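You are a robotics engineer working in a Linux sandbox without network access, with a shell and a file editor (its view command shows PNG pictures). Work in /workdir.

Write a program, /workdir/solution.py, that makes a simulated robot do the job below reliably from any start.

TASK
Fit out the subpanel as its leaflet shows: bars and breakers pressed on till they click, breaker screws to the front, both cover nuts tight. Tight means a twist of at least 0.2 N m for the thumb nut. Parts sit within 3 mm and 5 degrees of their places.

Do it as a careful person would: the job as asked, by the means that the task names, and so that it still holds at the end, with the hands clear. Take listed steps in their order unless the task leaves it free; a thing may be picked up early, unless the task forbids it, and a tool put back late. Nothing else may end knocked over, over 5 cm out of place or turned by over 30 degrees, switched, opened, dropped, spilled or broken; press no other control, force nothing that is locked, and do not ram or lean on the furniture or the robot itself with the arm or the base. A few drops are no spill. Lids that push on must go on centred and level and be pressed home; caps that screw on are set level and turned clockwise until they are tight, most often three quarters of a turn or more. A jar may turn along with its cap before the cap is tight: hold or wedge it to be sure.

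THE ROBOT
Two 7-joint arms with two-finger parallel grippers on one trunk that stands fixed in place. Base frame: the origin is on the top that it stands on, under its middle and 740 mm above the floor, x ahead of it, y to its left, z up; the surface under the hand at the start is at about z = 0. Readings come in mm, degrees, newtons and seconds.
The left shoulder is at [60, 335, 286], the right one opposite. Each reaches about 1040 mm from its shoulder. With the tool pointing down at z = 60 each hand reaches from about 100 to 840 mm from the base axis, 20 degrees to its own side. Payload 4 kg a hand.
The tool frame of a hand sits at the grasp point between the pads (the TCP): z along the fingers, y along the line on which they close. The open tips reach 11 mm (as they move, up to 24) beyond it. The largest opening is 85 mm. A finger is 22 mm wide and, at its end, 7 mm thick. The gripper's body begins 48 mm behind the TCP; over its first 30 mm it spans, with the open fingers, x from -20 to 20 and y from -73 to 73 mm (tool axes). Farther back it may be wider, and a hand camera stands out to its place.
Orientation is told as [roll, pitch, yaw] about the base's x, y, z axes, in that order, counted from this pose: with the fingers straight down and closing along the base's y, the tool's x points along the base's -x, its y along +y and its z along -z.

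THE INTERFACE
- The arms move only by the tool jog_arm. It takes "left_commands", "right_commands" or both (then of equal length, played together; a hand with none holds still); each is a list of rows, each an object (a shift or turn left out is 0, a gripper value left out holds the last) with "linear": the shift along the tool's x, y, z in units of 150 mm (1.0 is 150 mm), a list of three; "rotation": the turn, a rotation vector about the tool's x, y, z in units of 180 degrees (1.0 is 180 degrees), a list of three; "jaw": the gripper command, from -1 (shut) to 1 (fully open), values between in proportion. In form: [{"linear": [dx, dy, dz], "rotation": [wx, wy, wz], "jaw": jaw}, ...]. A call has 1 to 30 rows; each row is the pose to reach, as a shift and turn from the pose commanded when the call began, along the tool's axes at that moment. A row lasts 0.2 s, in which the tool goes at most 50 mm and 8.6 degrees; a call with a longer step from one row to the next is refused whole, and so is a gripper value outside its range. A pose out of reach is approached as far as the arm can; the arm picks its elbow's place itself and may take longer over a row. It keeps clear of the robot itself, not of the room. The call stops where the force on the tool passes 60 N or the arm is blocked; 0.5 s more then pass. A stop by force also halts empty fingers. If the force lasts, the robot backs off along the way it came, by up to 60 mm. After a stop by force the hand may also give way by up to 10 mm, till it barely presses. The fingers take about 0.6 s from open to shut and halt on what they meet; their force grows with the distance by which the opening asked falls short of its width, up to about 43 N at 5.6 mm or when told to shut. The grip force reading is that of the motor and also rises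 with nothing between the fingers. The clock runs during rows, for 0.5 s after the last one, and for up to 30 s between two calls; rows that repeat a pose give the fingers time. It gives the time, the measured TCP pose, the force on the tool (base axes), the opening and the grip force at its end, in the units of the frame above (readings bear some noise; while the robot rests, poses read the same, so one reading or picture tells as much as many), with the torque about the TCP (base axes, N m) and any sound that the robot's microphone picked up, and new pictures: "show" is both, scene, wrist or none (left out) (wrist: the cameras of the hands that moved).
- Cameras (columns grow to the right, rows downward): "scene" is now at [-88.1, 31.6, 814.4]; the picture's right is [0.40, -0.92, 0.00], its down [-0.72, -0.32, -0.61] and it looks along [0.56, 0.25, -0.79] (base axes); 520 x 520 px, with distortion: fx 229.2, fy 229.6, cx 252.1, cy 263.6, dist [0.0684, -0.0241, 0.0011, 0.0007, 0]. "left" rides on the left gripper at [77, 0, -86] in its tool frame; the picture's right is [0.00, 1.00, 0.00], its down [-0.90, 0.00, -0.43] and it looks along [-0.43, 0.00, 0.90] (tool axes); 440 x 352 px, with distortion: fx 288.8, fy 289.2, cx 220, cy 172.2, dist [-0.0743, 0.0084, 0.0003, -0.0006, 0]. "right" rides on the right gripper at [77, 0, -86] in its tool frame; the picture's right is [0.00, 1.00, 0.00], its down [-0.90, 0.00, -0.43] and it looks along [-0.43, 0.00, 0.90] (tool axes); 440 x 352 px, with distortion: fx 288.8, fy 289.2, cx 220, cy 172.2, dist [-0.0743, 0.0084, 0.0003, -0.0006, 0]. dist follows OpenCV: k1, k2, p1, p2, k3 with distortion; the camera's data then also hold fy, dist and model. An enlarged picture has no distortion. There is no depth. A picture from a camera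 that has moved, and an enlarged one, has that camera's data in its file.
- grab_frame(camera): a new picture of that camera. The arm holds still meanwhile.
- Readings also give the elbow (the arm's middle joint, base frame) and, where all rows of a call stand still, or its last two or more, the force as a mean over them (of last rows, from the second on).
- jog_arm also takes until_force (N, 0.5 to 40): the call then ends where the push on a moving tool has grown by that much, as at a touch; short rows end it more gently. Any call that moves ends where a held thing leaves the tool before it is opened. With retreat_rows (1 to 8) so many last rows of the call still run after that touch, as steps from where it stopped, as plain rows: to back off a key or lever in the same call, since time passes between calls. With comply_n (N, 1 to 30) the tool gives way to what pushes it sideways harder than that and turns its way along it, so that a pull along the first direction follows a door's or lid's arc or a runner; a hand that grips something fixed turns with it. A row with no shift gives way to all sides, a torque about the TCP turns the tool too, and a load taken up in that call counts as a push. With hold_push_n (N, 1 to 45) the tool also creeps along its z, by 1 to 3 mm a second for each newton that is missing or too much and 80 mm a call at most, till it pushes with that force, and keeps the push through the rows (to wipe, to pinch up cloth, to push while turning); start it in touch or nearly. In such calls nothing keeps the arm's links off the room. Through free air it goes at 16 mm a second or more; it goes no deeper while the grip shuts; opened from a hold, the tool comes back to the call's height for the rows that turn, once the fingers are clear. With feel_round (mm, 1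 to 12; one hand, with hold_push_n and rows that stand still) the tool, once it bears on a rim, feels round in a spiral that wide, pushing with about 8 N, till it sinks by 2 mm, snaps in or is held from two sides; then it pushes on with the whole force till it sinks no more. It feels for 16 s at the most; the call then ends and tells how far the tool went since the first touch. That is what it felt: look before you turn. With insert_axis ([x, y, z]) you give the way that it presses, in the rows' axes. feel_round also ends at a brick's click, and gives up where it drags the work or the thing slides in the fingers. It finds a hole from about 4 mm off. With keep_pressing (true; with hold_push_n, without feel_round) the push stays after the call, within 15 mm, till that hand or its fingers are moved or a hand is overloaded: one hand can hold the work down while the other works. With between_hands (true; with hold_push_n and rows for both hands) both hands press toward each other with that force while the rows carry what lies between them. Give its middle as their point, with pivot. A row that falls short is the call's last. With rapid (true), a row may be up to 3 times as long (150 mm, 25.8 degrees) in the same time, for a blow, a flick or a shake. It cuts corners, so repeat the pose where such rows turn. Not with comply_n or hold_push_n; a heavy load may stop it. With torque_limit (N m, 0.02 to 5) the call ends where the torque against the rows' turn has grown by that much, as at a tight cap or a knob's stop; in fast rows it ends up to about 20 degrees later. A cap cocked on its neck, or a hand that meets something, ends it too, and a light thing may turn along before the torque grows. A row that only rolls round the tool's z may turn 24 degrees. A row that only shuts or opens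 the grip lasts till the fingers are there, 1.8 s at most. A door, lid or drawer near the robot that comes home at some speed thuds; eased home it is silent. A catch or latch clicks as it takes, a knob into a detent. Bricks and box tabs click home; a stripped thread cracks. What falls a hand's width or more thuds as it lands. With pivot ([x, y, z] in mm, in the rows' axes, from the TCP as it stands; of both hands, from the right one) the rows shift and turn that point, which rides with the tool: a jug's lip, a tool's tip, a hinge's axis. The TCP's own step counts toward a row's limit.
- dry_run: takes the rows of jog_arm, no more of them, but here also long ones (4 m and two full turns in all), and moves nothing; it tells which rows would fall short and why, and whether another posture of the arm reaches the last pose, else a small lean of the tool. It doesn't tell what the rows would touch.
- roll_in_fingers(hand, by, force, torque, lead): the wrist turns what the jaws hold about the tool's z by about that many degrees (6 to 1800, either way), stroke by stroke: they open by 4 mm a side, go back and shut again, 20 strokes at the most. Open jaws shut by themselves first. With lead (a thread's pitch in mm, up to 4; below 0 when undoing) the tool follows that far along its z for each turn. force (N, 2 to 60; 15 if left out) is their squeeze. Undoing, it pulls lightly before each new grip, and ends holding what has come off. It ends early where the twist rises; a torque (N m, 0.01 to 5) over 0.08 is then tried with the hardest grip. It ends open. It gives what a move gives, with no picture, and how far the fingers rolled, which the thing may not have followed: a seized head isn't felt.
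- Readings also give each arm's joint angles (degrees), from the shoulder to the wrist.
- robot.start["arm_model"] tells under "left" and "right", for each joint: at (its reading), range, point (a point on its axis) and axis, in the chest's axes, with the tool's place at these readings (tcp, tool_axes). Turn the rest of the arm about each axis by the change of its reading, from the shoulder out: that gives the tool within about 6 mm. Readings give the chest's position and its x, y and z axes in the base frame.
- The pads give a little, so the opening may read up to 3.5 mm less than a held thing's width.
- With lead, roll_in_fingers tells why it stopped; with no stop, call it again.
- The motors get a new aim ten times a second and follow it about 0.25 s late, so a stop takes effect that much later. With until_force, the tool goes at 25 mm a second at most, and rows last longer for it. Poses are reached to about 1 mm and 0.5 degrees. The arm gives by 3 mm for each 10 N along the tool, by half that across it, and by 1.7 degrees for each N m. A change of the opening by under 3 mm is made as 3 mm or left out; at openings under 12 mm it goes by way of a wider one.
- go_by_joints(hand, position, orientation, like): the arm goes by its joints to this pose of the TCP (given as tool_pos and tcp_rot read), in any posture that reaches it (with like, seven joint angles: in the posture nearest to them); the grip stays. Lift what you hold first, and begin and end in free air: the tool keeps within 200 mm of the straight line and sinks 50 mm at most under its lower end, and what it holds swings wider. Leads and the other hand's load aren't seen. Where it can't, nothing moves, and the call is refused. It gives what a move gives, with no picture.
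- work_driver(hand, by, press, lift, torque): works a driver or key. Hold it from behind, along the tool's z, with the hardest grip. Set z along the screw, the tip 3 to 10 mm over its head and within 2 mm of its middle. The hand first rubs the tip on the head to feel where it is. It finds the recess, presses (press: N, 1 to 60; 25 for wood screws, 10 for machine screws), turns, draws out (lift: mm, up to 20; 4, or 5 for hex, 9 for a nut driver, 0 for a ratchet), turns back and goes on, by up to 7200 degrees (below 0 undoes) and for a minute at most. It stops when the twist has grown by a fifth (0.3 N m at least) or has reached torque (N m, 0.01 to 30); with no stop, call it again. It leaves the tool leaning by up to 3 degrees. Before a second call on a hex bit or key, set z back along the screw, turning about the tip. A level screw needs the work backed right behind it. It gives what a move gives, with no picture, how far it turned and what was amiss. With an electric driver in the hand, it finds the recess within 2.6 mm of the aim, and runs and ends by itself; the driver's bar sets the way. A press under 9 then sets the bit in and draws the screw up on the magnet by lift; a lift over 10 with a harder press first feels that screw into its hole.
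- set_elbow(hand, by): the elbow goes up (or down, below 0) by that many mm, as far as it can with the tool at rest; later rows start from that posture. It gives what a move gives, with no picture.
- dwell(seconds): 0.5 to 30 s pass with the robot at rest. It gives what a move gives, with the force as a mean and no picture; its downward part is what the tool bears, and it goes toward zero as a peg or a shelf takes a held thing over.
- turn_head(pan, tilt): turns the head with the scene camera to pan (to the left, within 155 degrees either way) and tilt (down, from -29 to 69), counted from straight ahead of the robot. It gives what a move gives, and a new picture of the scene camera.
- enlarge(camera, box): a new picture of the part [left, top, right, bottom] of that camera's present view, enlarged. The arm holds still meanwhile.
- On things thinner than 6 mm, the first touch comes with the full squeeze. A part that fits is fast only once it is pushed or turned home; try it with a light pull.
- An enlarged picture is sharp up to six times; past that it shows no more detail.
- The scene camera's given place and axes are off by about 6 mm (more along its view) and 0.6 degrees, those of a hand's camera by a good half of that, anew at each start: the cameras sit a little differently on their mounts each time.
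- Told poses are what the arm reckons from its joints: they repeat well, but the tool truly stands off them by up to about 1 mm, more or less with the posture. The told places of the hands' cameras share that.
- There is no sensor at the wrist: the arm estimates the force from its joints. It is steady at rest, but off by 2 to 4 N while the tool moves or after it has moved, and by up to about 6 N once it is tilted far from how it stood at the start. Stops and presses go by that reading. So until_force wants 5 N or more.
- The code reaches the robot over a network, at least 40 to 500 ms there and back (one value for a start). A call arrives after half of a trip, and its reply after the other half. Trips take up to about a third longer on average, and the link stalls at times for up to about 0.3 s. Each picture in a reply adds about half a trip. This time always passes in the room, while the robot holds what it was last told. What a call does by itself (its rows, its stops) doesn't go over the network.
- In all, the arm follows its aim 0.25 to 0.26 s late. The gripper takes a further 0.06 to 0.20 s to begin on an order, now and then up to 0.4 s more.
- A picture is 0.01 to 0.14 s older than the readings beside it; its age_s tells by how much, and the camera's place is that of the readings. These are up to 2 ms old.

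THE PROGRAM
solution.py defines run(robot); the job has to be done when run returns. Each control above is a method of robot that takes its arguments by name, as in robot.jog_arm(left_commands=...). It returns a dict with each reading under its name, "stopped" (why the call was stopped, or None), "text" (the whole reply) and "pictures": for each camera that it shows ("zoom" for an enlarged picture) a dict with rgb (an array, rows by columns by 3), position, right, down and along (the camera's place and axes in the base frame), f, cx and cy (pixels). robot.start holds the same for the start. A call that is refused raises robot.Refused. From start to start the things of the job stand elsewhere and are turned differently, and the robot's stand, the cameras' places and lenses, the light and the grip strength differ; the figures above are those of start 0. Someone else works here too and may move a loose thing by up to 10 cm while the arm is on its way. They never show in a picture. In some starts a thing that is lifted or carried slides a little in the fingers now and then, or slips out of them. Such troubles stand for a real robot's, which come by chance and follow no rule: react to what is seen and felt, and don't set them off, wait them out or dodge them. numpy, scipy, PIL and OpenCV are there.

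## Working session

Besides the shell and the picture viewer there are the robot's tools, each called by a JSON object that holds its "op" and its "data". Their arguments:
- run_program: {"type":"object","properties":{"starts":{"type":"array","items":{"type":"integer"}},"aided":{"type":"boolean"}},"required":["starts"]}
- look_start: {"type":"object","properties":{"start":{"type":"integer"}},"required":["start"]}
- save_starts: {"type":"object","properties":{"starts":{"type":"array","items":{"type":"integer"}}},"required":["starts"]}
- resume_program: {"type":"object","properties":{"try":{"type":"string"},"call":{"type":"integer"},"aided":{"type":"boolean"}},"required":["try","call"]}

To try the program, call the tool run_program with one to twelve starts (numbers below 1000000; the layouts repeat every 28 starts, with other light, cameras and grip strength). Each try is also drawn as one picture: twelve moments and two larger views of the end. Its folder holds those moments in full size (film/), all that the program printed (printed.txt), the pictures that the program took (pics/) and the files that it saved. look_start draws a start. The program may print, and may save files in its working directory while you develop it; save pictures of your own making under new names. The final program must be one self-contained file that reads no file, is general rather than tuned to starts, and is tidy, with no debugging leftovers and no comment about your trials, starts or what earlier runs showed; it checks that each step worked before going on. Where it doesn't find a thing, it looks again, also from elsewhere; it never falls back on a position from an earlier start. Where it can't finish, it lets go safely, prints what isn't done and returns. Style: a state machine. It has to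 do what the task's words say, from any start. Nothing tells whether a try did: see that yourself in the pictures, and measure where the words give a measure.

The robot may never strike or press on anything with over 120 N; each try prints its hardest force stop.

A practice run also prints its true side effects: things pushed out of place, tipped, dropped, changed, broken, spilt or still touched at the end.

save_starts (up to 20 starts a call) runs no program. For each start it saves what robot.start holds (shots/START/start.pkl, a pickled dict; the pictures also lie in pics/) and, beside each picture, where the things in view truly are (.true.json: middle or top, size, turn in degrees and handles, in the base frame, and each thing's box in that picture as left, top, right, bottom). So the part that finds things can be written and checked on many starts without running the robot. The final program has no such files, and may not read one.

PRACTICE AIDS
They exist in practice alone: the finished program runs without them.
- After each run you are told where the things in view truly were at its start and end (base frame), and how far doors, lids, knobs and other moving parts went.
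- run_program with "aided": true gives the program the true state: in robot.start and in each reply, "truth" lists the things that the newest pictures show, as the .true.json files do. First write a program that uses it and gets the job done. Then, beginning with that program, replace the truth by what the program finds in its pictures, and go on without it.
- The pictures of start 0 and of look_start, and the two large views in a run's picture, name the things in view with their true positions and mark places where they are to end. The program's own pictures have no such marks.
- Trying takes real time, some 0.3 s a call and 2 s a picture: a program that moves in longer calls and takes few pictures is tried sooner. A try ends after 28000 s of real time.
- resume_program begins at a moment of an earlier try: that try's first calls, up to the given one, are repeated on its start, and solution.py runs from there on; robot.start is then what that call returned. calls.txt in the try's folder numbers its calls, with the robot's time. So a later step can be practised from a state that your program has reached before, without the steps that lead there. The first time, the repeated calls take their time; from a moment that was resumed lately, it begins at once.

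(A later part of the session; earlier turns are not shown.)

```bash
cd /workdir/dev; cat p3.py p4.py
```

```text
# ---------------------------------------------------------------- finding and measuring

ON_TABLE = (20, 20, 0.4, 0.3, 0.3, 20)
FREE = (10, 10, 10, 4, 4, 4)
TABLE_LOW, TABLE_HIGH = (110, 50), (1090, 490)  # the left arm's part of the table
TABLE_X = np.arange(TABLE_LOW[0], TABLE_HIGH[0] + 40, 2.0)
GONE, SEEN, SURE, FIRM = 0.33, 0.46, 0.56, 0.68  # how well a part matches a picture
Sighting = namedtuple('Sighting', 'kind pose score in_sight')


def fit(shape, T, views, others, slack, reaches=(4, 2.5, 1.5, 0.8, 0.6), frame=None):
    """Moves a pose till the shape's edges lie on those in the views.

    slack tells how far it may plausibly shift (mm) and turn (degrees) along the axes of frame.
    Returns the pose and the share of the expected edges that were found there.
    """
    frame = pose(T[:3, 3]) if frame is None else frame
    inner, stiffness, x = inv(frame) @ T, 1 / np.square(np.asarray(slack, float)), np.zeros(6)

    def moved(x):
        return frame @ pose(x[:3], x[3:]) @ inner

    edges, built = [], None
    for reach in reaches:
        if built is None or np.abs(x - built).max() > 1.0:
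            edges, built = [Edges(view, shape, moved(x), others + view.hand) for view in views], x
            edges = [e for e in edges if len(e.points) > 3]
            if sum(len(e.points) for e in edges) < 12:
                return T, 0.0
        for e in edges:
            e.find(moved(x), reach)
        miss, *nudged = (np.concatenate([e.misses(moved(x + d)) for e in edges])
                         for d in np.vstack([np.zeros(6), 0.01 * np.eye(6)]))
        slope, step = (np.array(nudged) - miss).T / 0.01, np.zeros(6)
        pixel = np.concatenate([1 / e.scale for e in edges])
        found = np.concatenate([e.weight for e in edges])
        for width in (1.0, 0.6, 0.4, 0.3, 0.3):
            width = np.maximum(reach * width, 0.5 * pixel)
            weight = found / (1 + ((miss + slope @ step) / width) ** 2) ** 2 / np.maximum(0.4, pixel) ** 2
            normal = slope.T @ (slope * weight[:, None]) + np.diag(stiffness)
            step = -np.linalg.solve(normal, slope.T @ (weight * miss) + stiffness * x)
        x = x + step
    return moved(x), float(np.mean((found > 0) & (np.abs(miss + slope @ step) < np.maximum(0.45, 0.8 * pixel))))


def features(rgb, grey):
    """Lightness and two colour differences, on a log scale, against the table's grey."""
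    r, g, b = np.moveaxis(np.log((rgb + 12.0) / (np.asarray(grey) + 12.0)), -1, 0)
    return np.stack([(r + g + b) / 3, 1.1 * (r - b), 1.6 * (g - (r + b) / 2)], -1).astype(np.float32)


def likeness(seen, wanted):
    """Correlation of two lists of features, blind to overall brightness."""
    seen, wanted = (f - (f[:, 0].mean(), 0, 0) for f in (seen, wanted))
    return float((seen * wanted).sum() / np.sqrt(((seen ** 2).sum() + 0.003 * len(seen)) * (wanted ** 2).sum() + 1e-9))


def appearance(view, shape, T, others):
    """How well the picture's colours match the shape at a pose, and the share of it that is in sight."""
    corners = view.project(apply(T, shape.corners()))
    low, high = corners.min(0), corners.max(0)
    pad = 0.08 * (high - low).min() + 2
    gap = np.sqrt((high - low + 2 * pad).prod() / 2500)
    pixels = np.stack(np.meshgrid(*(np.arange(a - pad, b + pad, gap) for a, b in zip(low, high))), -1)
    rays = view.rays(pixels.reshape(-1, 2))
    alone, _, _ = shape.cast(apply(inv(T), view.origin), rays @ T[:3, :3])
    distance, colour = cast([(shape, T)] + others + view.hand, view.origin, rays)
    own = np.isfinite(alone).reshape(pixels.shape[:2])
    width = 2 * int(max(1, round(pad / gap))) + 1
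    near = cv2.dilate(own.astype(np.uint8), np.ones((width, width), np.uint8)).ravel() > 0
    clear = view.shows(pixels).ravel() & np.isfinite(colour[:, 0]) & ~(np.isfinite(alone) & (distance < alone - 0.5))
    if (own.ravel() & clear).sum() < 30:
        return 0.0, 0.0
    seen = features(view.sample(pixels).reshape(-1, 3)[near & clear], view.grey)
    wanted = features(colour[near & clear], TABLE)
    return likeness(seen * shape.weights, wanted * shape.weights), float(clear[own.ravel()].mean())


def settled(kind, T):
    """Where a fit should begin, and its slack: a part that rests on the table stays so."""
    rest = rest_near(kind, T)
    place = T @ inv(rest)
    if apply(T, SHAPES[kind].points)[:, 2].min() < 3 and place[2, 2] > 0.99:
        return flat(*place[:2, 3], yaw_of(place)) @ rest, ON_TABLE
    return T, FREE


def measure(view, kind, T, others, slack=None):
    """Fits a part near a pose, and scores how well its edges and colours match there."""
    T, slack = settled(kind, T) if slack is None else (T, slack)
    T, support = fit(SHAPES[kind], T, [view], others, slack)
    match, in_sight = appearance(view, SHAPES[kind], T, others)
    return Sighting(kind, T, float(np.sqrt(support * max(match, 0))), in_sight)


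def best_of(*sightings):
    return max(sightings, key=lambda sighting: sighting.score)


def propped(view, seen, others):
    """Tries whether a part that matches poorly where it would rest flat is propped up on something instead."""
    shape, corners = SHAPES[seen.kind], apply(seen.pose, SHAPES[seen.kind].corners())
    top = np.array([*corners.mean(0)[:2], corners[:, 2].max()])

    def grounded(T):
        return pose((top - view.origin) * apply(T, shape.points)[:, 2].min() / (view.origin - top)[2]) @ T

    guesses = [grounded(pose(top, angle * axis) @ pose(-top) @ seen.pose)
               for axis in seen.pose[:3, :3].T if abs(axis[2]) < 0.5 for angle in (-36, -24, -12, 12, 24, 36)]
    guesses.sort(key=lambda T: -appearance(view, shape, T, others)[0])
    fits = (grounded(fit(shape, T, [view], others, FREE, (8, 6, 4, 2.5))[0]) for T in guesses[:4])
    best = best_of(*(measure(view, seen.kind, T, others) for T in fits))
    return best if abs(apply(best.pose, shape.points)[:, 2].min()) < 4 and best.score > seen.score + 0.08 else seen


def toppled_bar(view, seen, others):
    """Tells where the ends of a bar on its side are, which way its foot faces and whether it rests on its screws."""
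    def best(poses):
        return best_of(*(measure(view, seen.kind, T, others) for T in poses))

    T = best(seen.pose @ flat(along, 0, 0) for along in (-14, -7, 0, 7, 14)).pose
    base = flat(*apply(T, (0, 0, 6.5))[:2], yaw_of(T))
    return best(base @ flat(0, 0, turn) @ flat(0, -apply(rest, (0, 0, 6.5))[1], 0) @ rest
                for rest in resting_poses(seen.kind, True)[1:] for turn in (0, 180))


def identify(view, kind, T, others, fallen):
    """Measures a part, and tells it from its siblings and from itself turned end for end or shifted by a screw."""
    seen, family = measure(view, kind, T, others), FAMILY[kind]
    kinds = next((group for group in SIBLINGS if kind in group), (kind,))
    changes = [(0, 0, 0)] + {'bar': [(12, 0, 0), (-12, 0, 0)], 'nut': [], 'grommet': []}.get(family, [(0, 0, 180)])
    _, best, change = max((appearance(view, SHAPES[k], seen.pose @ flat(*change), others)[0], k, change)
                          for k in kinds for change in changes)
    if best != kind or any(change):
        seen = best_of(seen, measure(view, best, seen.pose @ flat(*change), others))
    if family == 'bar' and up_in(T) != UPRIGHT:
        seen = toppled_bar(view, seen, others)
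    return propped(view, seen, others) if fallen and family in ('breaker', 'bar') and 0.25 < seen.score < FIRM else seen


def peaks(places, score, yaws, apart):
    """The peaks of a map of scores, the highest first: score, place and yaw."""
    while score.max() > 0.35:
        best = np.unravel_index(score.argmax(), score.shape)
        yield score[best], places[best], yaws[best]
        score[np.linalg.norm(places - places[best], axis=2) < apart] = 0


class Pattern:
    """What a kind of thing, resting in one way, looks like in a picture laid flat at the level of its top."""

    def __init__(self, kind, rest=np.eye(4)):
        self.kind, self.shape, self.rest = kind, SHAPES[kind], rest
        corners = apply(rest, self.shape.corners())
        self.height, self.radius = corners[:, 2].max(), np.linalg.norm(corners[:, :2], axis=1).max()
        self.cell = float(np.clip(self.radius / 28, 1.5, 4.0))
        self.level = self.height
        heights = self.draw(np.array([0, 0, 1e4]), 0, self.radius)[1]
        self.level = float(np.median(heights[heights > 0.1]))
        self.yaws = np.arange(0, PERIOD.get(kind, 360) if up_in(rest) == UPRIGHT else 360, np.clip(400 / self.radius, 3, 15))
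        self.tops = {}

    def draw(self, eye, yaw, radius):
        line = np.arange(-int(radius / self.cell) - 2, int(radius / self.cell) + 3) * self.cell
        x, y = np.meshgrid(line, line)
        rays = unit(np.c_[x.ravel(), y.ravel(), np.full(x.size, self.level)] - eye)
        distance, colour = cast([(self.shape, flat(0, 0, yaw) @ self.rest)], eye, rays)
        return colour.reshape(x.shape + (3,)), (eye[2] + distance * rays[:, 2]).reshape(x.shape)

    def template(self, yaw, eye=None):
        """Features and mask: of the top alone, or of all that an eye (placed against the thing) sees."""
        if eye is None and yaw in self.tops:
            return self.tops[yaw]
        lean = 0 if eye is None else self.level * np.hypot(*eye[:2]) / eye[2]
        colour, heights = self.draw(np.array([0, 0, 1e4]) if eye is None else eye, yaw, self.radius + lean)
        own = heights > (max(0.1, self.level - 11) if eye is None else 0.1)
        mask = cv2.dilate(own.astype(np.uint8), np.ones((5, 5), np.uint8)).astype(np.float32)
        wanted = features(cv2.GaussianBlur(colour, (3, 3), 0.6), TABLE) * self.shape.weights
        wanted[..., 0] -= wanted[..., 0][mask > 0].mean()
        wanted *= mask[..., None]
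        result = wanted / np.sqrt((wanted ** 2).sum() + 1e-9), mask
        if eye is None:
            self.tops[yaw] = result
        return result

    def scores(self, view, low, high, yaws, eye=None, known=None):
        """The best correlation and its yaw for each place between two corners, with known things taken out."""
        templates = [self.template(yaw, eye) for yaw in yaws]
        half = len(templates[0][1]) // 2
        x, y = np.meshgrid(*(a + self.cell * np.arange(-half, int((b - a) / self.cell) + half + 1)
                             for a, b in zip(low, high)))
        grid = np.dstack([x, y, np.full(x.shape, self.level)])
        seen = view.laid_flat(grid, self.cell)
        if known:
            distance, colour = cast(known, view.origin, unit(grid - view.origin).reshape(-1, 3))
            hidden = distance.reshape(x.shape) < np.linalg.norm(grid - view.origin, axis=2) + 2
            seen -= np.nan_to_num(features(colour, TABLE)).reshape(seen.shape)
            seen[cv2.dilate(hidden.astype(np.uint8), np.ones((3, 3), np.uint8)) > 0] = 0
        seen *= self.shape.weights
        light, power = np.ascontiguousarray(seen[..., 0]), (seen ** 2).sum(2)
        stack = []
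        for wanted, mask in templates:
            count = mask.sum()
            spread = (cv2.matchTemplate(power, mask, cv2.TM_CCORR)
                      - cv2.matchTemplate(light, mask, cv2.TM_CCORR) ** 2 / count)
            stack.append(cv2.matchTemplate(seen, wanted, cv2.TM_CCORR) / np.sqrt(np.abs(spread) + 0.006 * count))
        inner = (slice(half, -half),) * 2
        return np.dstack([x, y])[inner], np.max(stack, 0), np.asarray(yaws)[np.argmax(stack, 0)]

    def search(self, view, most, known=(), closed=(), possible=bool):
        """Likely poses on the table, each with its score, where no known or closed thing is in the way."""
        low, high = TABLE_LOW, TABLE_HIGH
        footprint = view.on_level(np.array([(0, 0), (1, 0), (0, 1), (1, 1)]) * view.size, self.level)[:, :2]
        if (view.rays(np.array([(0, 0), (1, 0), (0, 1), (1, 1)]) * view.size)[:, 2] < -0.1).all():
            low, high = np.maximum(low, footprint.min(0)), np.minimum(high, footprint.max(0))
        if (np.subtract(high, low) < 2).any():
            return []
        places, score, yaws = self.scores(view, low, high, self.yaws)
        likely = score > 0.35
        tops = np.c_[places[likely], np.full(likely.sum(), self.level)] - view.origin
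        score[likely] *= cast([*known, *closed], view.origin, unit(tops))[0] > np.linalg.norm(tops, axis=1) + 0.6 * self.level
        found, vague = [], self.radius < 25
        for _, place, yaw in islice(peaks(places, score, yaws, max(20, 0.5 * self.radius)), most + 6 * vague):
            turns, reach = (self.yaws, 24) if vague else (yaw + np.array([-5.0, 0, 5, 175, 180, 185]), 15)
            near = peaks(*self.scores(view, place - reach, place + reach, turns, view.origin - (*place, 0), known), 4)
            guesses = ((close, flat(*at, turn) @ self.rest) for close, at, turn in islice(near, 12) if close > 0.4)
            found += islice(filter(possible, guesses), 1)
        return sorted(found, key=lambda guess: -guess[0])[:most + 3 * vague]


@lru_cache(None)
def patterns(kind, fallen):
    """One pattern serves for two opposite sides."""
    return [Pattern(kind, rest) for rest in resting_poses(kind, fallen) if min(up_in(rest)) >= 0]


def leaflet_foot(view, things):
    """For each x, how far left the large pale sheets that stand at the right side reach."""
    x, y = np.meshgrid(TABLE_X, np.arange(-40, 130, 2.0))
    grid = np.dstack([x, y, 0 * x])
    light = view.laid_flat(grid, 2)[..., 0]
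    rays = unit(grid - view.origin).reshape(-1, 3)
    hidden = cast(things, view.origin, rays)[0].reshape(x.shape) < np.linalg.norm(grid - view.origin, axis=2) - 0.5
    pale = (light > 0.14) & (cv2.dilate(hidden.astype(np.uint8), np.ones((7, 7), np.uint8)) == 0)
    pale = cv2.morphologyEx(pale.astype(np.uint8), cv2.MORPH_OPEN, np.ones((2, 9), np.uint8))
    sheets = np.zeros(x.shape, np.uint8)
    for contour in cv2.findContours(pale, cv2.RETR_EXTERNAL, cv2.CHAIN_APPROX_SIMPLE)[0]:
        if cv2.contourArea(cv2.convexHull(contour)) > 700:
            cv2.fillConvexPoly(sheets, cv2.convexHull(contour), 1)
    return np.where(sheets > 0, y, -1e3).max(0)


def calibrate(views, box):
    """The camera's true seat on the hand and the box's pose, from views of the box from several sides."""
    seen = []
    for view in views:
        T, support = fit(SHAPES['box'], box, [view], [], FREE, (9, 6, 4, 2.5, 1.5, 1, 0.7))
        if support > 0.45:
            seen.append((view.told, inv(view.pose) @ T))
    if len(seen) < 3:
        return None
    marks = np.array([(x, y, z) for x in (-100, 100) for y in (-100, 100) for z in (0, 200)], float)

    def misses(x):
        mount, T = pose(x[:3], x[3:6]), box @ pose(x[6:9], x[9:])
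        gaps = [(apply(told @ mount @ local, marks) - apply(T, marks)).ravel() / 0.8 for told, local in seen]
        return np.concatenate(gaps + [x[:3] / 4, x[3:6] / 0.5, [T[2, 3] / 0.05], T[2, :2] / 0.003])

    x = least_squares(misses, np.zeros(12), loss='soft_l1').x
    return pose(x[:3], x[3:6]), box @ pose(x[6:9], x[9:])


# ---------------------------------------------------------------- the arm

FINGERS_DOWN = np.diag([1.0, -1.0, -1.0])
TOLD_AXES = np.diag([-1.0, 1.0, -1.0])  # the tool's axes where roll, pitch and yaw read zero
SHOULDER = np.array([60.0, 335.0, 286.0])
UPPER_ARM, FOREARM = 420.8, 313.3
WRIST = (0, 0, -309.5)  # in the tool's frame
FULL_OPENING = 85.0


def stance(spin, lean=(0, 0)):
    """Tool orientation: spun about the vertical from fingers down and camera ahead, then leant (degrees about x, y)."""
    return (pose(turn=(*lean, 0)) @ flat(0, 0, spin))[:3, :3] @ FINGERS_DOWN


def spin_and_lean(T):
    z = T[:3, 2]
    lean = unit(np.array([z[1], -z[0]])) * np.degrees(np.arccos(np.clip(-z[2], -1, 1)))
    return yaw_of(pose(turn=(*lean, 0))[:3, :3].T @ T[:3, :3] @ FINGERS_DOWN), lean


def bearing(T):
    return np.degrees(np.arctan2(T[1, 3] - SHOULDER[1], T[0, 3] - SHOULDER[0]))


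def raised(T, by):
    return pose((0, 0, by)) @ T


def tip_of(opening):
    """How far the finger tips reach beyond the TCP."""
    return 24.3 - 0.94 * (57.15 - np.sqrt(57.15 ** 2 - (opening / 2 - 4.9) ** 2))


def finger_shape(opening):
    """What the fingers hide from the hand's camera."""
    s, tip, half = Shape(), tip_of(opening), opening / 2
    for side in (-1, 1):
        s.block((-12.5, 12.5), (side * (half - 1.5), side * (half + 9)), (tip - 40, tip + 1.5), UNKNOWN, edges=None)
        s.block((-10, 10), (side * half, side * (half + 15)), (tip - 40, tip - 5), UNKNOWN, edges=None)
        s.block((-20, 20), (side * (half - 1.5), side * (half + 35)), (tip - 75, tip - 35), UNKNOWN, edges=None)
    return s


class Trouble(Exception):
    """A step went wrong in a way that a fresh attempt may mend."""


class Arm:
    """The left arm with its gripper and camera."""

    def __init__(self, robot):
        self.robot, self.clicks, self.grey = robot, 0, None
        self.note(robot.dwell(seconds=0.5))
        self.aim = self.tool
        self.lens = robot.grab_frame(camera='left')['pictures']['left']
        self.mount = np.eye(4)
        self.seat = inv(self.tool) @ View(self.lens, self.mount, []).told

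    @staticmethod
    def told_pose(reply, hand):
        turn = Rotation.from_euler('xyz', reply[hand + '_tcp_rot'], degrees=True).as_matrix()
        return pose(reply[hand + '_tool_pos'], turn @ TOLD_AXES)

    def note(self, reply):
        self.reply, self.tool = reply, self.told_pose(reply, 'left')
        self.opening, self.force = reply['left_width'], np.array(reply['left_force'], float)
        self.clicks += any(line.startswith('heard') and ('snap' in line or 'click' in line)
                           for line in reply['text'].splitlines())

    def call(self, name, aim=None, **arguments):
        """Gives an order that ends at some aim; returns why it was stopped, or None."""
        try:
            self.note(getattr(self.robot, name)(**arguments))
        except self.robot.Refused as refusal:
            raise Trouble(f'{name} was refused: {refusal}') from refusal
        self.aim = self.tool if self.reply['stopped'] else self.aim if aim is None else aim
        return self.reply['stopped']

    def jog(self, poses, opening=None, touch=None):
        """Plays poses as rows; tells whether a touch of so many newtons ended them."""
        for first in range(0, len(poses), 30):
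            rows, back = [], inv(self.aim)
            for T in poses[first:first + 30]:
                rows.append({'linear': list((back @ T)[:3, 3] / 150), 'rotation': list(turn_of(back @ T) / 180)})
                if opening is not None:
                    rows[-1]['jaw'] = float(np.clip(2 * opening / FULL_OPENING - 1, -1, 1))
            stopped = self.call('jog_arm', T, left_commands=rows, **({'until_force': touch} if touch else {}))
            if stopped and not (touch and 'as was asked' in stopped):
                raise Trouble(stopped)
            if stopped:
                return True
        return False

    @staticmethod
    def line(start, end, step):
        """Poses along a straight line; the tool spins the way that the wrist allows."""
        (spin0, lean0), (spin1, lean1) = spin_and_lean(start), spin_and_lean(end)
        spin0, spin1 = (bearing(T) + wrap(spin - bearing(T)) for T, spin in ((start, spin0), (end, spin1)))
        turn = abs(spin1 - spin0) + np.linalg.norm(lean1 - lean0)
        count = int(max(np.linalg.norm(end[:3, 3] - start[:3, 3]) / step, turn / 8)) + 1
        return [pose(start[:3, 3] + k * (end - start)[:3, 3], stance(spin0 + k * (spin1 - spin0), lean0 + k * (lean1 - lean0)))
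                for k in np.arange(1, count + 1) / count]

    def go(self, *targets, step=45, opening=None, touch=None):
        poses = [T for start, end in zip((self.aim,) + targets, targets) for T in self.line(start, end, step)]
        return self.jog(poses + poses[-1:], opening, touch)

    def shift(self, by, step, touch=None):
        return self.go(pose(by) @ self.aim, step=step, touch=touch)

    def press(self, line, depth):
        """Sinks the aim on an upright line, with allowance for how the arm bows outward under the load."""
        z = self.aim[2, 3] - depth
        bow = 0.32 * max(self.tool[2, 3] - z, 0) * unit((line - SHOULDER)[:2])
        self.go(pose((*line[:2] - bow, z), self.aim[:3, :3]), step=2)

    def trim(self, target, point=(0, 0, 0), within=0.6):
        """Nudges the arm through free air till the measured tool, at one of its points, is where the target has it."""
        for _ in range(3):
            miss, turn = apply(target, point) - apply(self.tool, point), turn_of(target @ inv(self.tool))
            if np.linalg.norm(miss[:2]) < within and abs(miss[2]) < 1.2 and np.abs(turn).max() < 0.6:
                return
            pivot, turn = apply(self.aim, point), turn.clip(-2, 2) * (np.abs(turn) > 0.3)
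            if self.jog([pose(pivot + 0.8 * miss.clip(-3, 3), 0.8 * turn) @ pose(-pivot) @ self.aim] * 2, touch=8):
                return

    def grip(self, opening):
        self.jog([self.aim] * 2, opening)

    def look(self, points=None):
        """A picture from the hand, enlarged round some points if they are given."""
        size = np.array(self.lens['rgb'].shape[1::-1])
        low, high = 0 * size, size
        if points is not None:
            local = apply(inv(self.tool @ self.seat @ self.mount), points)
            xy = local[:, :2] / np.maximum(local[:, 2:], 20)
            xy = xy * (1 + self.lens['dist'][0] * np.minimum((xy ** 2).sum(1, keepdims=True), 1))
            pixels = xy * self.lens['f'] + (self.lens['cx'], self.lens['cy'])
            low, high = pixels.min(0).clip(0, size), pixels.max(0).clip(0, size)
        span = (size * np.clip(((high - low) / size).max(), 0.18, 1.0)).astype(int)
        corner = ((low + high - span) / 2).clip(0, size - span).astype(int)
        picture = self.robot.enlarge(camera='left', box=[int(v) for v in (*corner, *(corner + span))])['pictures']['zoom']
        view = View(picture, self.mount, [(finger_shape(self.opening), self.tool)], None if points is None else self.grey)
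        self.grey = view.grey
        return view

    def gazing(self, point, distance, spin, tilt):
        """The tool's pose from which the camera looks at a point."""
        turn = stance(spin) @ pose(turn=(0, tilt, 0))[:3, :3]
        return pose(point - turn @ apply(self.seat, (0, 0, distance)), turn)

    def park_right_arm(self):
        """Lifts the other hand and takes it out of the way."""
        for to in (None, (380, -330)):
            T = self.told_pose(self.reply, 'right')
            way = T[:3, :3].T @ (np.array([*(to or T[:2, 3]), 420]) - T[:3, 3])
            count = int(np.linalg.norm(way) / 40) + 1
            self.call('jog_arm', right_commands=[{'linear': list(way * (k + 1) / count / 150)} for k in range(count)])

    def twisted(self):
        """Whether the wrist has flipped over or wound up, or the elbow has swung aside."""
        joints = self.reply['left_joint angles']
        return joints[5] < 0 or abs(joints[4]) > 90 or abs(joints[2]) > 45 or abs(joints[6]) > 150

    def untwist(self):
        """Takes the arm into its plain posture, high over the table, where the wrist is nearly straight."""
        plain = pose((780, SHOULDER[1], 370), stance(0, (0, -45)))
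        self.go(raised(self.aim, max(260 - self.aim[2, 3], 0)), plain)
        angles = Rotation.from_matrix(plain[:3, :3] @ TOLD_AXES).as_euler('xyz', degrees=True)
        with suppress(Trouble):
            self.call('go_by_joints', hand='left', position=list(plain[:3, 3]), orientation=list(angles),
                      like=[0, 30, 0, 80, 0, 25, 0])
        self.aim = self.tool

    def unwind(self):
        """Rolls the hand back to the middle of its last joint's range."""
        angle = self.reply['left_joint angles'][6]
        self.jog([self.aim @ flat(0, 0, turn) for turn in np.linspace(0, -angle, int(abs(angle) / 8) + 2)])

    def feel_for_hole(self):
        """Lets the hand search round for the way down; tells how far aside that took it."""
        start = self.tool
        self.call('jog_arm', left_commands=[{}] * 3, hold_push_n=8, feel_round=4, insert_axis=list(-self.aim[2, :3]))
        self.aim = self.tool
        return np.linalg.norm((self.tool - start)[:2, 3])
```

```bash
cd /workdir/dev; cat p5.py
```

```text
# ---------------------------------------------------------------- planning

FAR = 10.0            # gaps are told up to this size
TIGHT = 2.2           # least gap that a grasp may leave to other things
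LEAFLET_SLOPE = 0.33  # how far a standing leaflet leans back for each mm of height

# lean: most that the hand may lean when it fits the part; aside: most that it may hold it off its middle;
# entry: height over the seat where the guides begin; guided: height below which it is surely between them;
# rest: height where it comes to rest without turning; push: the hardest that it is pressed
Fitting = namedtuple('Fitting', 'lean aside entry guided rest push clicks')
FITTING = {'grommet': Fitting(31, 6, 28, 22, 0, 45, False), 'bar': Fitting(21, 12, 9, 6, 0, 51, True),
           'breaker': Fitting(31, 5, 9.6, 5.5, 0, 51, True), 'cover': Fitting(51, 3, 16.4, 6, 0, 12, False),
           'nut': Fitting(4, 2, 11.1, 8.6, 6, 8, False)}
Move = namedtuple('Move', 'purpose part grasp width opening goal shift', defaults=[None])


def grip_sites(kind):
    """Where pads can close on a part: a frame between two faces (y runs across), their gap and size, a handicap."""
    def level(turn, width, half, bottom, top, handicap, y=0):
        return flat(0, y, turn, (bottom + top) / 2), width, half, (top - bottom) / 2, handicap

    def plumb(height, half_x, half_y):
        return pose((0, 0, height / 2), (90, 0, 0)), height, half_x, half_y, 1

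    if kind == 'grommet':
        return [level(0, 12.9, 15.9, 0, 27, 0), level(90, 31.9, 6.4, 0, 27, 1), plumb(27, 15.9, 6.4)]
    if kind == 'nut':
        return [level(turn, 25.6, 1, 0, 16, 0) for turn in range(0, 180, 30)] + [plumb(16, 6, 6)]
    if kind == 'cover':
        return [level(turn, 21.5, 1, 9.5, 23.5, 0.03 * abs(turn), 28) for turn in (0, -30, 30)]
    if FAMILY[kind] == 'bar':
        return [level(0, 15.2, 55, 0, 13.1, 0), level(0, 8.8, 48, 13.1, 22.1, 2), plumb(22.4, 48, 7.6)]
    half = SHAPES[kind].high[0, 0]
    corner, across = np.degrees(np.arctan2(half, 21.95)), 2 * np.hypot(half, 21.95)
    return [level(0, 43.9, half, 41, 58, 0), level(90, 2 * half, 30, 0, 58, 2), level(0, 74.9, half, 0, 40, 4),
            level(corner, across, 1, 41, 58, 3), level(-corner, across, 1, 41, 58, 3), plumb(58, half, 22)]


def pad_places(face):
    """Ways to lay a pad on an upright face, given as points: tilt, the tip's place, how far off the middle, cost."""
    face = face[face[:, 1] > face[:, 1].max() - 30.1]
    (left, bottom), (right, top) = face.min(0), face.max(0)
    middle, narrow = (left + right) / 2, right - left < 4
    offsets = np.arange(-5, 6) * 9.0 if right - left > 48 else np.arange(-6, 7, 2) if narrow else np.arange(-12, 13, 2)
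    rises = (2.5, 11) if top - bottom > 25 else (2.5,) if top - bottom > 8 else (-7,)
    for tilt, offset, rise in product(range(-70, 71, 5), offsets, rises):
        s, c = np.sin(np.radians(tilt)), np.cos(np.radians(tilt))
        tip = np.array([middle + offset + 9 * s, bottom + rise + 11 * abs(s)])
        touch = face[(np.abs((face - tip) @ (c, s)) < 10) & ((face - tip) @ (s, -c) < -0.5)]
        spread = np.sqrt(touch.var(0).sum()) if len(touch) > 3 else 0
        if spread >= 2.3:
            aside = abs(touch[:, 0].mean() - middle) + narrow * abs(offset)
            cost = 0.03 * abs(tilt) + 0.05 * max(-tilt, 0) + 0.15 * aside - 0.7 * min(spread, 6) - 0.02 * rise
            yield tilt, tip, aside, cost


@lru_cache(None)
def grasps(kind, up=UPRIGHT):
    """All grasps on a part that rests with some side up, the best first: the tool's pose in the part's frame and more.

    The direct ones would do to fit a part that stands, or to bring one that lies to its next rest.
    """
    shape, standing, up, rows = SHAPES[kind], up == UPRIGHT, unit(np.array(up, float)), []
    floor = 0 if standing else (shape.points @ up).min()
    for site, width, half_x, half_z, handicap in grip_sites(kind):
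        x, across, z = up @ site[:3, :3]
        if abs(across) > 0.3 or (standing and handicap > 3):
            continue
        face = [(u, 0, v) for u in np.linspace(-half_x, half_x, int(half_x) + 2) for v in np.linspace(-half_z, half_z, 14)]
        for flip in (0, 180):
            frame = pose(turn=(0, np.degrees(np.arctan2(x, z)), 0)) @ flat(0, 0, flip)
            tilt, tip, aside, cost = zip(*pad_places(apply(inv(frame), face)[:, ::2]))
            tools = site @ frame @ np.array([pose((u, 0, v), stance(0, (0, -angle))) for angle, (u, v) in zip(tilt, tip)])
            tools = tools @ pose((0, 0, -tip_of(width)))
            hands = placed(tools, hand_points(width, width + 4))
            free = ((hands @ up).min(1) > floor + 1.2) & (gaps(hands, [(shape, np.eye(4))])[:, 0] > 1.2)
            if standing:
                direct = (handicap < 1) & (np.array(aside) <= FITTING[FAMILY[kind]].aside)
            else:
                rest = next_rest(kind, up)
                _, slant, down, _ = (rest @ tools)[:, 2].T
                direct = (np.abs(slant) < 0.05) & (down < -0.3) & (apply(rest, hands)[..., 2].min(1) > 2)
            rows += [(cost[k] + handicap + (play < 7), tools[k], width, play, direct[k])
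                     for k in np.flatnonzero(free) for play in (7, 4) if width + 2 * play <= FULL_OPENING]
    rows = sorted(rows, key=lambda row: row[0]) or [(np.inf, np.eye(4), 0, 0, False)]
    cost, tool, width, play, direct = (np.array(column) for column in zip(*rows))
    return SimpleNamespace(cost=cost, tool=tool, width=width, play=play, direct=direct)


@lru_cache(None)
def hand_points(width, opening):
    """Points over the gripper, its camera and the wrist, in the tool's frame, with the tips as far out as at a width."""
    tip, half, points = tip_of(width), opening / 2, []
    depths = [0, 5, 5.6, 36, 40, 46, 54, tip + 68, tip + 95]
    for depth in [0, 2.5, 5.6, *np.arange(9, 55, 4), *np.arange(60, tip + 95, 7)]:
        wide = np.interp(depth, depths, [11, 11, 11, 11.5, 12.5, 14, 15.5, 20, 20])
        outer = np.interp(depth, depths, [*half + np.array([7.5, 7.5, 13, 14.5, 18, 30, 35]), max(68, half + 31), 62])
        back = wide - 3.5 * (5 < depth < 38)
        inner = half * (depth < tip + 48)
        ring = [(x, outer) for x in (-back, -back / 2, 0, back / 2, back)] + [(0, inner)]
        ring += [(x, y) for x in (-wide, wide) for y in np.arange(inner, outer - 2 * (back < wide), 7.4)]
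        points += [(x, side * y, tip - depth) for x, y in ring for side in (-1, 1)]
    for z in np.arange(-85, -330, -14):
        radius = 41 if z > -135 else 49
        points += [(radius * np.cos(a), radius * np.sin(a), z) for a in np.arange(20) * np.pi / 10]
    for xs, y, zs in (((-56, -38), 18, (-77, -119)), ((58, 99), 24, (-78, -119)), ((40, 79), 46, (-138, -165))):
        points += product(np.linspace(*xs, 3), np.linspace(-y, y, 5), np.linspace(*zs, 5))
    return np.array(points, np.float32)


def outline(shape):
    """Points along the edges of a shape's solids."""
    return shape.points[::2].astype(np.float32)


def placed(poses, points):
    poses = np.asarray(poses, np.float32).reshape(-1, 4, 4)
    return points @ poses[:, :3, :3].transpose(0, 2, 1) + poses[:, None, :3, 3]


def gaps(clouds, things):
    """The least distance from each cloud of points to each thing."""
    owner, _ = low_enough = np.nonzero(clouds[..., 2] < 100)
    points, result = clouds[low_enough], np.full((len(clouds), len(things)), FAR)
    for k, (shape, T) in enumerate(things):
        bounds = apply(T, shape.corners(FAR)).astype(np.float32)
        near = np.flatnonzero((points[:, 0] > bounds[:, 0].min()) & (points[:, 0] < bounds[:, 0].max()))
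        near = near[((points[near] > bounds.min(0)) & (points[near] < bounds.max(0))).all(1)]
        local, distance = apply(inv(T), points[near]), np.full(len(near), FAR)
        for low, high, is_round in zip(shape.low, shape.high, shape.round):
            if (high - low).min() > 0.6:
                off = local - local.clip(low, high)
                if is_round:
                    off[:, 0] = np.linalg.norm((local - (low + high) / 2)[:, :2], axis=1) - (high - low)[0] / 2
                    off[:, :2] = np.maximum(off[:, :2], 0) * (1, 0)
                distance = np.minimum(distance, np.linalg.norm(off, axis=1))
        np.minimum.at(result[:, k], owner[near], distance)
    return result


def strain(poses):
    """How hard tool poses are on the arm's reach and on the wrist's spin and bend: infinite is beyond them."""
    wrist = poses[..., :3, 3] + poses[..., :3, :3] @ WRIST - SHOULDER
    distance = np.linalg.norm(wrist, axis=-1)
    x, z = poses[..., :3, 0], poses[..., :3, 2]
    level = x[..., :2] + z[..., :2] * (x[..., 2] / np.maximum(1 - z[..., 2], 0.1))[..., None]
    way = poses[..., :2, 3] - SHOULDER[:2]
    spin = np.abs(wrap(np.degrees(np.arctan2(level[..., 1], level[..., 0]) - np.arctan2(way[..., 1], way[..., 0]))))
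    ahead = (z[..., :2] * unit(wrist[..., :2])).sum(-1)
    droop = np.arccos(((distance ** 2 + FOREARM ** 2 - UPPER_ARM ** 2) / (2 * distance * FOREARM)).clip(-1, 1))
    droop -= np.arcsin(wrist[..., 2] / distance)
    bend = np.degrees(np.arctan2(-z[..., 2], ahead) - droop)
    cost = np.maximum(distance - 700, 0) / 10 + np.maximum(285 - distance, 0) / 10 + spin / 120
    cost += ((15 - bend) / 5).clip(0, 3)
    return np.where((distance > 262) & (distance < 723) & (spin < 140) & (z[..., 2] < -0.3) & (bend < 110), cost, np.inf)


def hull_shape():
    """The box as things outside it have to mind it: solid, with its studs and the lugs that hold it down."""
    s = Shape()
    s.block((-165, 165), (-90, 90), (0, RIM), UNKNOWN, edges=None)
    s.block((-184, 184), (-75, 75), (0, 5), UNKNOWN, edges=None)
    for x in (-147, 147):
        s.disc(x, 45, 4, (0, 70), UNKNOWN, 0)
    return s


class World:
    """What is known to stand on the table, and the plans that follow from it."""

    HULL = hull_shape()

    def __init__(self, box):
        self.box, self.loose, self.fitted = box, [], []
        self.avoid, self.mistaken = [], []  # places that were no good to put things; parts that weren't there
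        self.leaflet_foot = np.full(len(TABLE_X), -1e3)

    def things(self, *but):
        """All that a picture can show."""
        return [(SHAPES['box'], self.box)] + self.fitted + [(p.shape, p.pose) for p in self.loose if p not in but]

    def in_box(self, points, margin=0):
        return (np.abs(apply(inv(self.box), points)[..., :2]) < (165 + margin, 90 + margin)).all(-1)

    def confirm(self, view, part, fallen):
        """Measures a part anew, or forgets it if it has gone; tells whether the view showed its place."""
        others = self.things(part)
        in_sight = appearance(view, part.shape, part.pose, others)[1]
        if in_sight < 0.55:
            return False
        seen = identify(view, part.kind, part.pose, others, fallen)
        found = seen.score > (SEEN if seen.kind == part.kind and in_sight > 0.75 else FIRM)
        if found:
            part.kind, part.pose = seen.kind, seen.pose
        if found or in_sight > 0.75:
            part.score = seen.score
        if part.score < GONE:
            self.loose.remove(part)
        return True

    def possible(self, kind, T):
        """Whether the fixed things leave room for a part at a pose, and no close look has ruled it out."""
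        if any(p.kind == kind and np.linalg.norm((p.pose - T)[:3, 3]) < 8 for p in self.mistaken):
            return False
        part = Part(kind, T)
        fixed = [(SHAPES['box'] if self.in_box(part.middle, -9) else self.HULL, self.box)] + self.fitted
        return gaps(part.core(0.85) + (0, 0, 5), fixed).min() > 0 and self.leaflet_gap(part.core(0.85))[0] > -6

    def rivals(self, part):
        """The known loose parts that stand where this one would."""
        return list(compress(self.loose, gaps(part.core(0.7), [(p.shape, p.pose) for p in self.loose])[0] <= 0))

    def discover(self, view, kind, needed, fallen):
        """Looks for the parts of a kind that aren't firmly known; of two in one place the better seen stays."""
        firm = [p for p in self.loose if p.score > FIRM]
        lacking = needed - sum(p.kind == kind for p in firm)
        known, closed = self.things(*(p for p in self.loose if p not in firm)), [(self.HULL, self.box)] * (not fallen)
        guesses = [guess for pattern in patterns(kind, fallen) if lacking > 0
                   for guess in pattern.search(view, lacking + 2, known, closed, lambda g: self.possible(kind, g[1]))]
        for _, T in sorted(guesses, key=lambda guess: -guess[0]):
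            rivals = self.rivals(Part(kind, T))
            if any(p.claim > FIRM + 0.07 for p in rivals):
                continue
            seen = identify(view, kind, T, self.things(*rivals), fallen)
            backward = PERIOD.get(kind) == 180 and up_in(seen.pose) == UPRIGHT and seen.pose[0, 0] < 0
            part = Part(seen.kind, seen.pose @ flat(0, 0, 180 * backward), seen.score)
            rivals = self.rivals(part)
            better = seen.score > (FIRM if self.in_box(part.middle) else SURE) and all(part.claim > p.claim for p in rivals)
            if better and seen.in_sight > 0.85 and self.possible(part.kind, part.pose):
                self.loose = [p for p in self.loose if p not in rivals] + [part]
                for rival in (p for p in rivals if p.kind == part.kind):
                    rival.pose, rival.score, self.loose[-1] = part.pose, part.score, rival

    def take_in(self, view, needed, fallen=False):
        """Brings what is known up to date with a view; needed counts the loose parts by kind."""
        shown = [part for part in list(self.loose) if self.confirm(view, part, fallen)]
        for kind in sorted(needed, key=lambda k: -np.ptp(SHAPES[k].corners(), axis=0).prod()):
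            undoubted = sum(p.kind == kind and (p.score > FIRM or p not in shown) for p in self.loose)
            self.discover(view, kind, needed[kind], fallen and undoubted < needed[kind])
        ranked = sorted(self.loose, key=lambda p: -p.score)
        self.loose = [p for k, p in enumerate(ranked) if sum(q.kind == p.kind for q in ranked[:k]) < needed[p.kind]]

    def rule_out(self, part):
        self.loose = [p for p in self.loose if p is not part]
        self.mistaken.append(part)

    def note_leaflets(self, views):
        self.leaflet_foot = np.max([leaflet_foot(view, self.things()) for view in views], 0)
        for part in self.loose:
            x, y, _ = apply(part.pose, part.shape.corners()).T
            self.leaflet_foot[(TABLE_X > x.min()) & (TABLE_X < x.max()) & (self.leaflet_foot > y.min())] = y.min()

    def leaflet_gap(self, clouds):
        foot = self.leaflet_foot[((clouds[..., 0] - TABLE_X[0]) / 2).astype(int).clip(0, len(TABLE_X) - 1)]
        return (clouds[..., 1] - foot + LEAFLET_SLOPE * clouds[..., 2]).min(-1) - 3

    def room(self, clouds, others, inside=False):
        """The gap from each cloud to all that is fixed, and to each of some loose parts."""
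        fixed = [(SHAPES['box'] if inside else self.HULL, self.box)] + self.fitted
        table = gaps(clouds, fixed + [(p.shape, p.pose) for p in others])
        least = np.minimum(table[:, :len(fixed)].min(1), self.leaflet_gap(clouds))
        return np.where(clouds[..., 2].min(1) > 0.7, least, 0), table[:, len(fixed):]

    def hand_room(self, tools, widths, openings, others, inside=False):
        fixed, loose = np.zeros(len(tools)), np.zeros((len(tools), len(others)))
        for width, opening in set(zip(widths, openings)):
            chosen = np.flatnonzero((widths == width) & (openings == opening))
            for rows in np.array_split(chosen, len(chosen) // 300 + 1):
                fixed[rows], loose[rows] = self.room(placed(tools[rows], hand_points(width, opening)), others, inside)
        return fixed, loose

    def outward(self, point):
        """The level direction that leads away from the box's nearest wall."""
        local = apply(inv(self.box), point)[:2]
        axis = np.argmax(np.abs(local) - (165, 90))
        return self.box[:3, axis] * np.sign(local[axis])

    def escape(self, part):
        """The sideways shift that a part needs before it can rise past the box and all that juts out from it."""
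        if self.in_box(part.middle, 3):
            return np.zeros(3)
        sweep = placed([raised(part.pose, z) for z in range(10, 60, 8)], outline(part.shape))
        gap = gaps(sweep.reshape(1, -1, 3), [(self.HULL, self.box)] + self.fitted).min()
        return self.outward(part.middle) * (7 if gap < 0.5 else max(3 - gap, 0))

    def seated(self, kind, seat, grasp):
        """The pose in which a part sits right; a nut is turned so as to ask no spin of the hand."""
        goal = self.box @ seat
        return goal @ flat(0, 0, -spin_and_lean(goal @ grasp)[0]) if kind == 'nut' else goal

    def can_fit(self, kind, seat, tools, widths, least=1.3):
        """Which grasps let the hand take a part right into its seat and open there."""
        ends = np.array([self.seated(kind, seat, tool) @ tool for tool in tools])
        upright = -ends[:, 2, 2] > np.cos(np.radians(FITTING[FAMILY[kind]].lean + 6 * (least < 1)))
        able = upright & np.isfinite(strain(ends) + strain(raised(ends, 70)))
        for play in (0, 4.5):
            able[able] = self.hand_room(ends[able], widths[able], widths[able] + 2 * play, [], True)[0] >= least
        return able

    def direct_grasps(self, kind, seat):
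        table = grasps(kind)
        able = table.direct & (-table.tool[:, 2, 2] > np.cos(np.radians(FITTING[FAMILY[kind]].lean)))
        able[able] = self.can_fit(kind, seat, table.tool[able], table.width[able])
        return able

    def pick_options(self, part, allowed=None):
        """Grasps that the arm can reach and the fixed things leave free: index, cost, gap to each other loose part."""
        table, others = part.grasps, [p for p in self.loose if p is not part]
        tools = part.pose @ table.tool
        cost = table.cost + np.maximum(strain(tools), strain(raised(tools, 90 - tools[:, 2, 3].min().clip(20, 50))))
        for failed in part.failed:
            cost += 3 * (np.abs(table.tool - failed)[:, :3, :3].max((1, 2)) < 0.2)
        able = np.isfinite(cost) & (np.abs(tools[:, 2, 1]) < 0.45) & (True if allowed is None else allowed)
        index = np.flatnonzero(able)[np.argsort(cost[able])][:1500]
        width, opening = table.width[index], table.width[index] + 2 * table.play[index]
        inside, escape = self.in_box(part.middle, 3), self.escape(part)
        fixed, loose = self.hand_room(tools[index], width, opening, others, inside)
        if escape.any():
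            loose = np.minimum(loose, self.hand_room(pose(escape) @ tools[index], width, width, others)[1])
        free = fixed >= TIGHT
        cost = cost[index] + 12 / np.minimum(fixed, loose.min(1, initial=FAR)).clip(TIGHT, FAR)
        order = np.flatnonzero(free)[np.argsort(cost[free])]
        return index[order], cost[order], loose[order], others

    def move(self, purpose, part, index, goal):
        table = part.grasps
        return Move(purpose, part, table.tool[index], table.width[index], table.width[index] + 2 * table.play[index], goal)

    def free_places(self, part, rest):
        """Poses beside the box where a part, resting so, has room for the grasp that is to follow, each with a cost."""
        others, table = [p for p in self.loose if p is not part], grasps(part.kind, up_in(rest))
        standing = up_in(rest) == UPRIGHT
        spots = [(x, y) for x in range(-200, 271, 18) for y in range(-135, 217, 18) if abs(x) > 180 or abs(y) > 105]
        spots = [spot for spot in spots if all(np.linalg.norm(apply(self.box, (*spot, 0)) - bad) > 45 for bad in self.avoid)]
        yaws = range(-90, 91, 45) if standing else range(-180, 180, 45)
        places = np.array([self.box @ flat(x, y, yaw) @ rest for x, y in spots for yaw in yaws])
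        plain = np.argmax(table.direct & (table.play == 7) & (table.tool[:, 0, 0] > (0.99 if standing else -2)))
        tool, width = table.tool[plain], table.width[plain]
        cost = np.maximum(strain(places @ tool), strain(raised(places @ tool, 60)))
        cost += np.tile(np.abs(yaws), len(spots)) / 60 * standing
        places, cost = places[np.isfinite(cost)], cost[np.isfinite(cost)]
        for points in (outline(part.shape) + 2 * rest[2, :3], apply(tool, hand_points(width, width + (14 if standing else 30)))):
            fixed, loose = self.room(placed(places, points.astype(np.float32)), others)
            gap = np.minimum(fixed, loose.min(1, initial=FAR))
            places, cost = places[gap > 5], cost[gap > 5] + 20 / gap[gap > 5]
        return places, cost

    def put_down(self, part, grasp, width, places, cost):
        """The best of some places to set down a part that is held so, or None."""
        tools, others = places @ grasp, [p for p in self.loose if p is not part]
        cost = cost + np.maximum(strain(tools), strain(raised(tools, 80)))
        index = np.flatnonzero(np.isfinite(cost))
        widths = np.full(len(index), width)
        fixed, loose = self.hand_room(tools[index], widths, widths + 12, others)
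        gap = np.minimum(fixed, loose.min(1, initial=FAR))
        index, gap = index[gap > 3], gap[gap > 3]
        return places[index[np.argmin(cost[index] + 20 / gap)]] if len(index) else None

    def restage(self, part, away_from=None):
        """A move that stands a part where it can be grasped well, or else lays it so; or takes it out of another's way."""
        index, _, loose, _ = self.pick_options(part)
        index, table = index[loose.min(1, initial=FAR) >= TIGHT], part.grasps
        aims = [(np.eye(4), index)]
        if not part.upright:
            aims = [(next_rest(part.kind, up_in(part.pose)), index[table.direct[index]]), (rest_near(part.kind, part.pose), index)]
        for rest, index in (aim for aim in aims if len(aim[1])):
            (places, cost), tried = self.free_places(part, rest), []
            if away_from is None:
                cost = cost + np.linalg.norm(places[:, :3, 3] - part.middle, axis=1) / 250
            else:
                cost = cost - np.linalg.norm(places[:, :3, 3] - away_from.middle, axis=1).clip(0, 330) / 40
            for k in index:
                if len(tried) < 12 and all(np.abs(table.tool[k] - tool)[:3, :3].max() > 0.15 for tool in tried):
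                    tried.append(table.tool[k])
                    goal = self.put_down(part, table.tool[k], table.width[k], places, cost)
                    if goal is not None:
                        return self.move('set down', part, k, goal)
        return None

    def strokes(self, part, spots, shift, goal):
        """Ways to take a part to a goal under shut finger tips that bear on one of some spots and shift.

        Returns the moves that the fixed things leave free, and the gap from each to each other loose part.
        """
        others, heading = [p for p in self.loose if p is not part], np.degrees(np.arctan2(shift[1], shift[0]))
        hands = [pose(turn=stance(heading + spin)) for spin in (0, 180)]
        hands += [flat(0, 0, bearing(part.pose) + turn) @ pose(turn=stance(0, (0, -tilt))) @ pose((11, 0, 0))
                  for tilt in (25, 40, 50, 58, 66) for turn in (0, -20, 20) if shift[2] == 0]
        tools = np.array([pose(spot) @ hand @ pose((0, 0, -tip_of(0))) for hand in hands for spot in spots])
        tools = tools[np.isfinite(strain(tools) + strain(raised(tools, 70)) + strain(pose(shift) @ tools))][:60]
        steps = np.linspace(0, 1, int(np.linalg.norm(shift) / 7) + 2)
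        fixed, loose = self.room(np.hstack([placed(pose(shift * k) @ tools, hand_points(0, 0)) for k in steps]), others)
        bodies = placed([pose((part.pose - goal)[:3, 3] * k) @ goal for k in steps[:-2]], outline(part.shape))
        loose = np.minimum(loose, 2 * gaps(bodies.reshape(1, -1, 3), [(p.shape, p.pose) for p in others]))
        free = (fixed >= TIGHT) & (self.room(placed(raised(goal, 2), outline(part.shape)), [])[0][0] > 5)
        return [Move('stroke', part, inv(part.pose) @ tool, 0, 0, goal, shift) for tool in tools[free]], loose[free]

    def drags(self, part):
        """Ways to draw a part straight off the box's wall, or else toward the open ground before the box."""
        top, middle = apply(part.pose, part.shape.points)[:, 2].max(), apply(part.pose, part.shape.corners().mean(0) * (1, 1, 0.7))
        out, home = self.outward(middle), unit((apply(self.box, (0, 170, 0)) - middle) * (1, 1, 0))
        distance = (np.abs(apply(inv(self.box), middle)[:2]) - (165, 90)).max()
        gap = gaps(placed(raised(part.pose, 8), outline(part.shape)), [(self.HULL, self.box)]).min()
        ways = [(apply(flat(0, 0, turn), 50 * home), [0 * home, 10 * home, 20 * home]) for turn in (0, -35, 35, -70, 70)]
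        if distance < 50 or gap < FAR:
            offsets = [out * v + np.cross(UPRIGHT, out) * u for u in (0, -10, 10, -20, 20, -30, 30) for v in (0, 3, 6)]
            ways.insert(0, (out * max(54 - distance, 12 - gap, 8), offsets))
        moves, loose = [], np.zeros((0, len(self.loose) - 1))
        for shift, offsets in ways:
            spots = (middle + offsets) * (1, 1, 0) + (0, 0, top)
            spots = spots[gaps(spots[:, None], [(part.shape, part.pose)])[:, 0] < FAR]
            if len(spots) and (middle + shift)[1] < TABLE_HIGH[1] - 50:
                more, swept = self.strokes(part, spots, shift, pose(shift) @ part.pose)
                moves, loose = moves + more, np.vstack([loose, swept])
        return moves, loose

    def roll_upright(self, part):
        """A stroke that tips a bar on its side back over the edge of its foot, or None."""
        if FAMILY[part.kind] != 'bar' or part.pose[2, 1] < 0.9 or self.in_box(part.middle):
            return None
        edge, way = apply(part.pose, (0, 7.6, 0)), unit(-part.pose[:3, 2] * (1, 1, 0))
        rocking = 1.7 * (edge[2] - 15.2)  # how far the edge travels till a bar that rests on its screws lies flat
        spots = [edge + 7.5 * way + u * part.pose[:3, 0] for u in (0, -12, 12, -24, 24)]
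        goal = flat(*(edge + (rocking + 5) * way)[:2], wrap(yaw_of(part.pose), 180))
        moves, loose = self.strokes(part, spots, (22 + rocking) * way - (0, 0, edge[2] - 8.2), goal)
        return next(compress(moves, loose.min(1, initial=FAR) >= TIGHT), None)

    def make_way(self, part, wanted, depth=3):
        """A move that helps a part that can't be grasped: one that takes a neighbour off, or draws it to a better place."""
        _, cost, loose, others = self.pick_options(part)
        drags, swept = self.drags(part) if part.kind != 'cover' and not self.in_box(part.middle) else ([], loose[:0])
        drag = next(compress(drags, swept.min(1, initial=FAR) >= TIGHT), None)
        if not len(cost):
            cost, loose = np.arange(len(drags)) / 20, swept
            if drag:
                return drag
        blocked = loose < TIGHT
        for pattern in list(dict.fromkeys(map(tuple, blocked[np.argsort(cost + 10 * blocked.sum(1))])))[:4]:
            for blocker in (p for p, in_way in zip(others, pattern) if in_way and p.kind != 'cover' and p is not wanted):
                move = self.restage(blocker, wanted) or (depth > 1 and self.make_way(blocker, wanted, depth - 1))
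                if move:
                    return move
        return drag

    def plan(self, kind, seat):
        """The next move toward fitting a part of some kind, or None."""
        parts = sorted((p for p in self.loose if p.kind == kind), key=lambda p: np.linalg.norm(p.middle - SHOULDER))
        direct = self.direct_grasps(kind, seat)
        for part in (p for p in parts if p.upright):
            index, _, loose, _ = self.pick_options(part, direct)
            for k in index[loose.min(1, initial=FAR) >= TIGHT][:1]:
                return self.move('fit', part, k, self.seated(kind, seat, part.grasps.tool[k]))
        moves = chain(map(self.roll_upright, parts), (self.restage(p) for p in parts if kind != 'cover'),
                      (self.make_way(p, p) for p in parts))
        return next(filter(None, moves), None)
```

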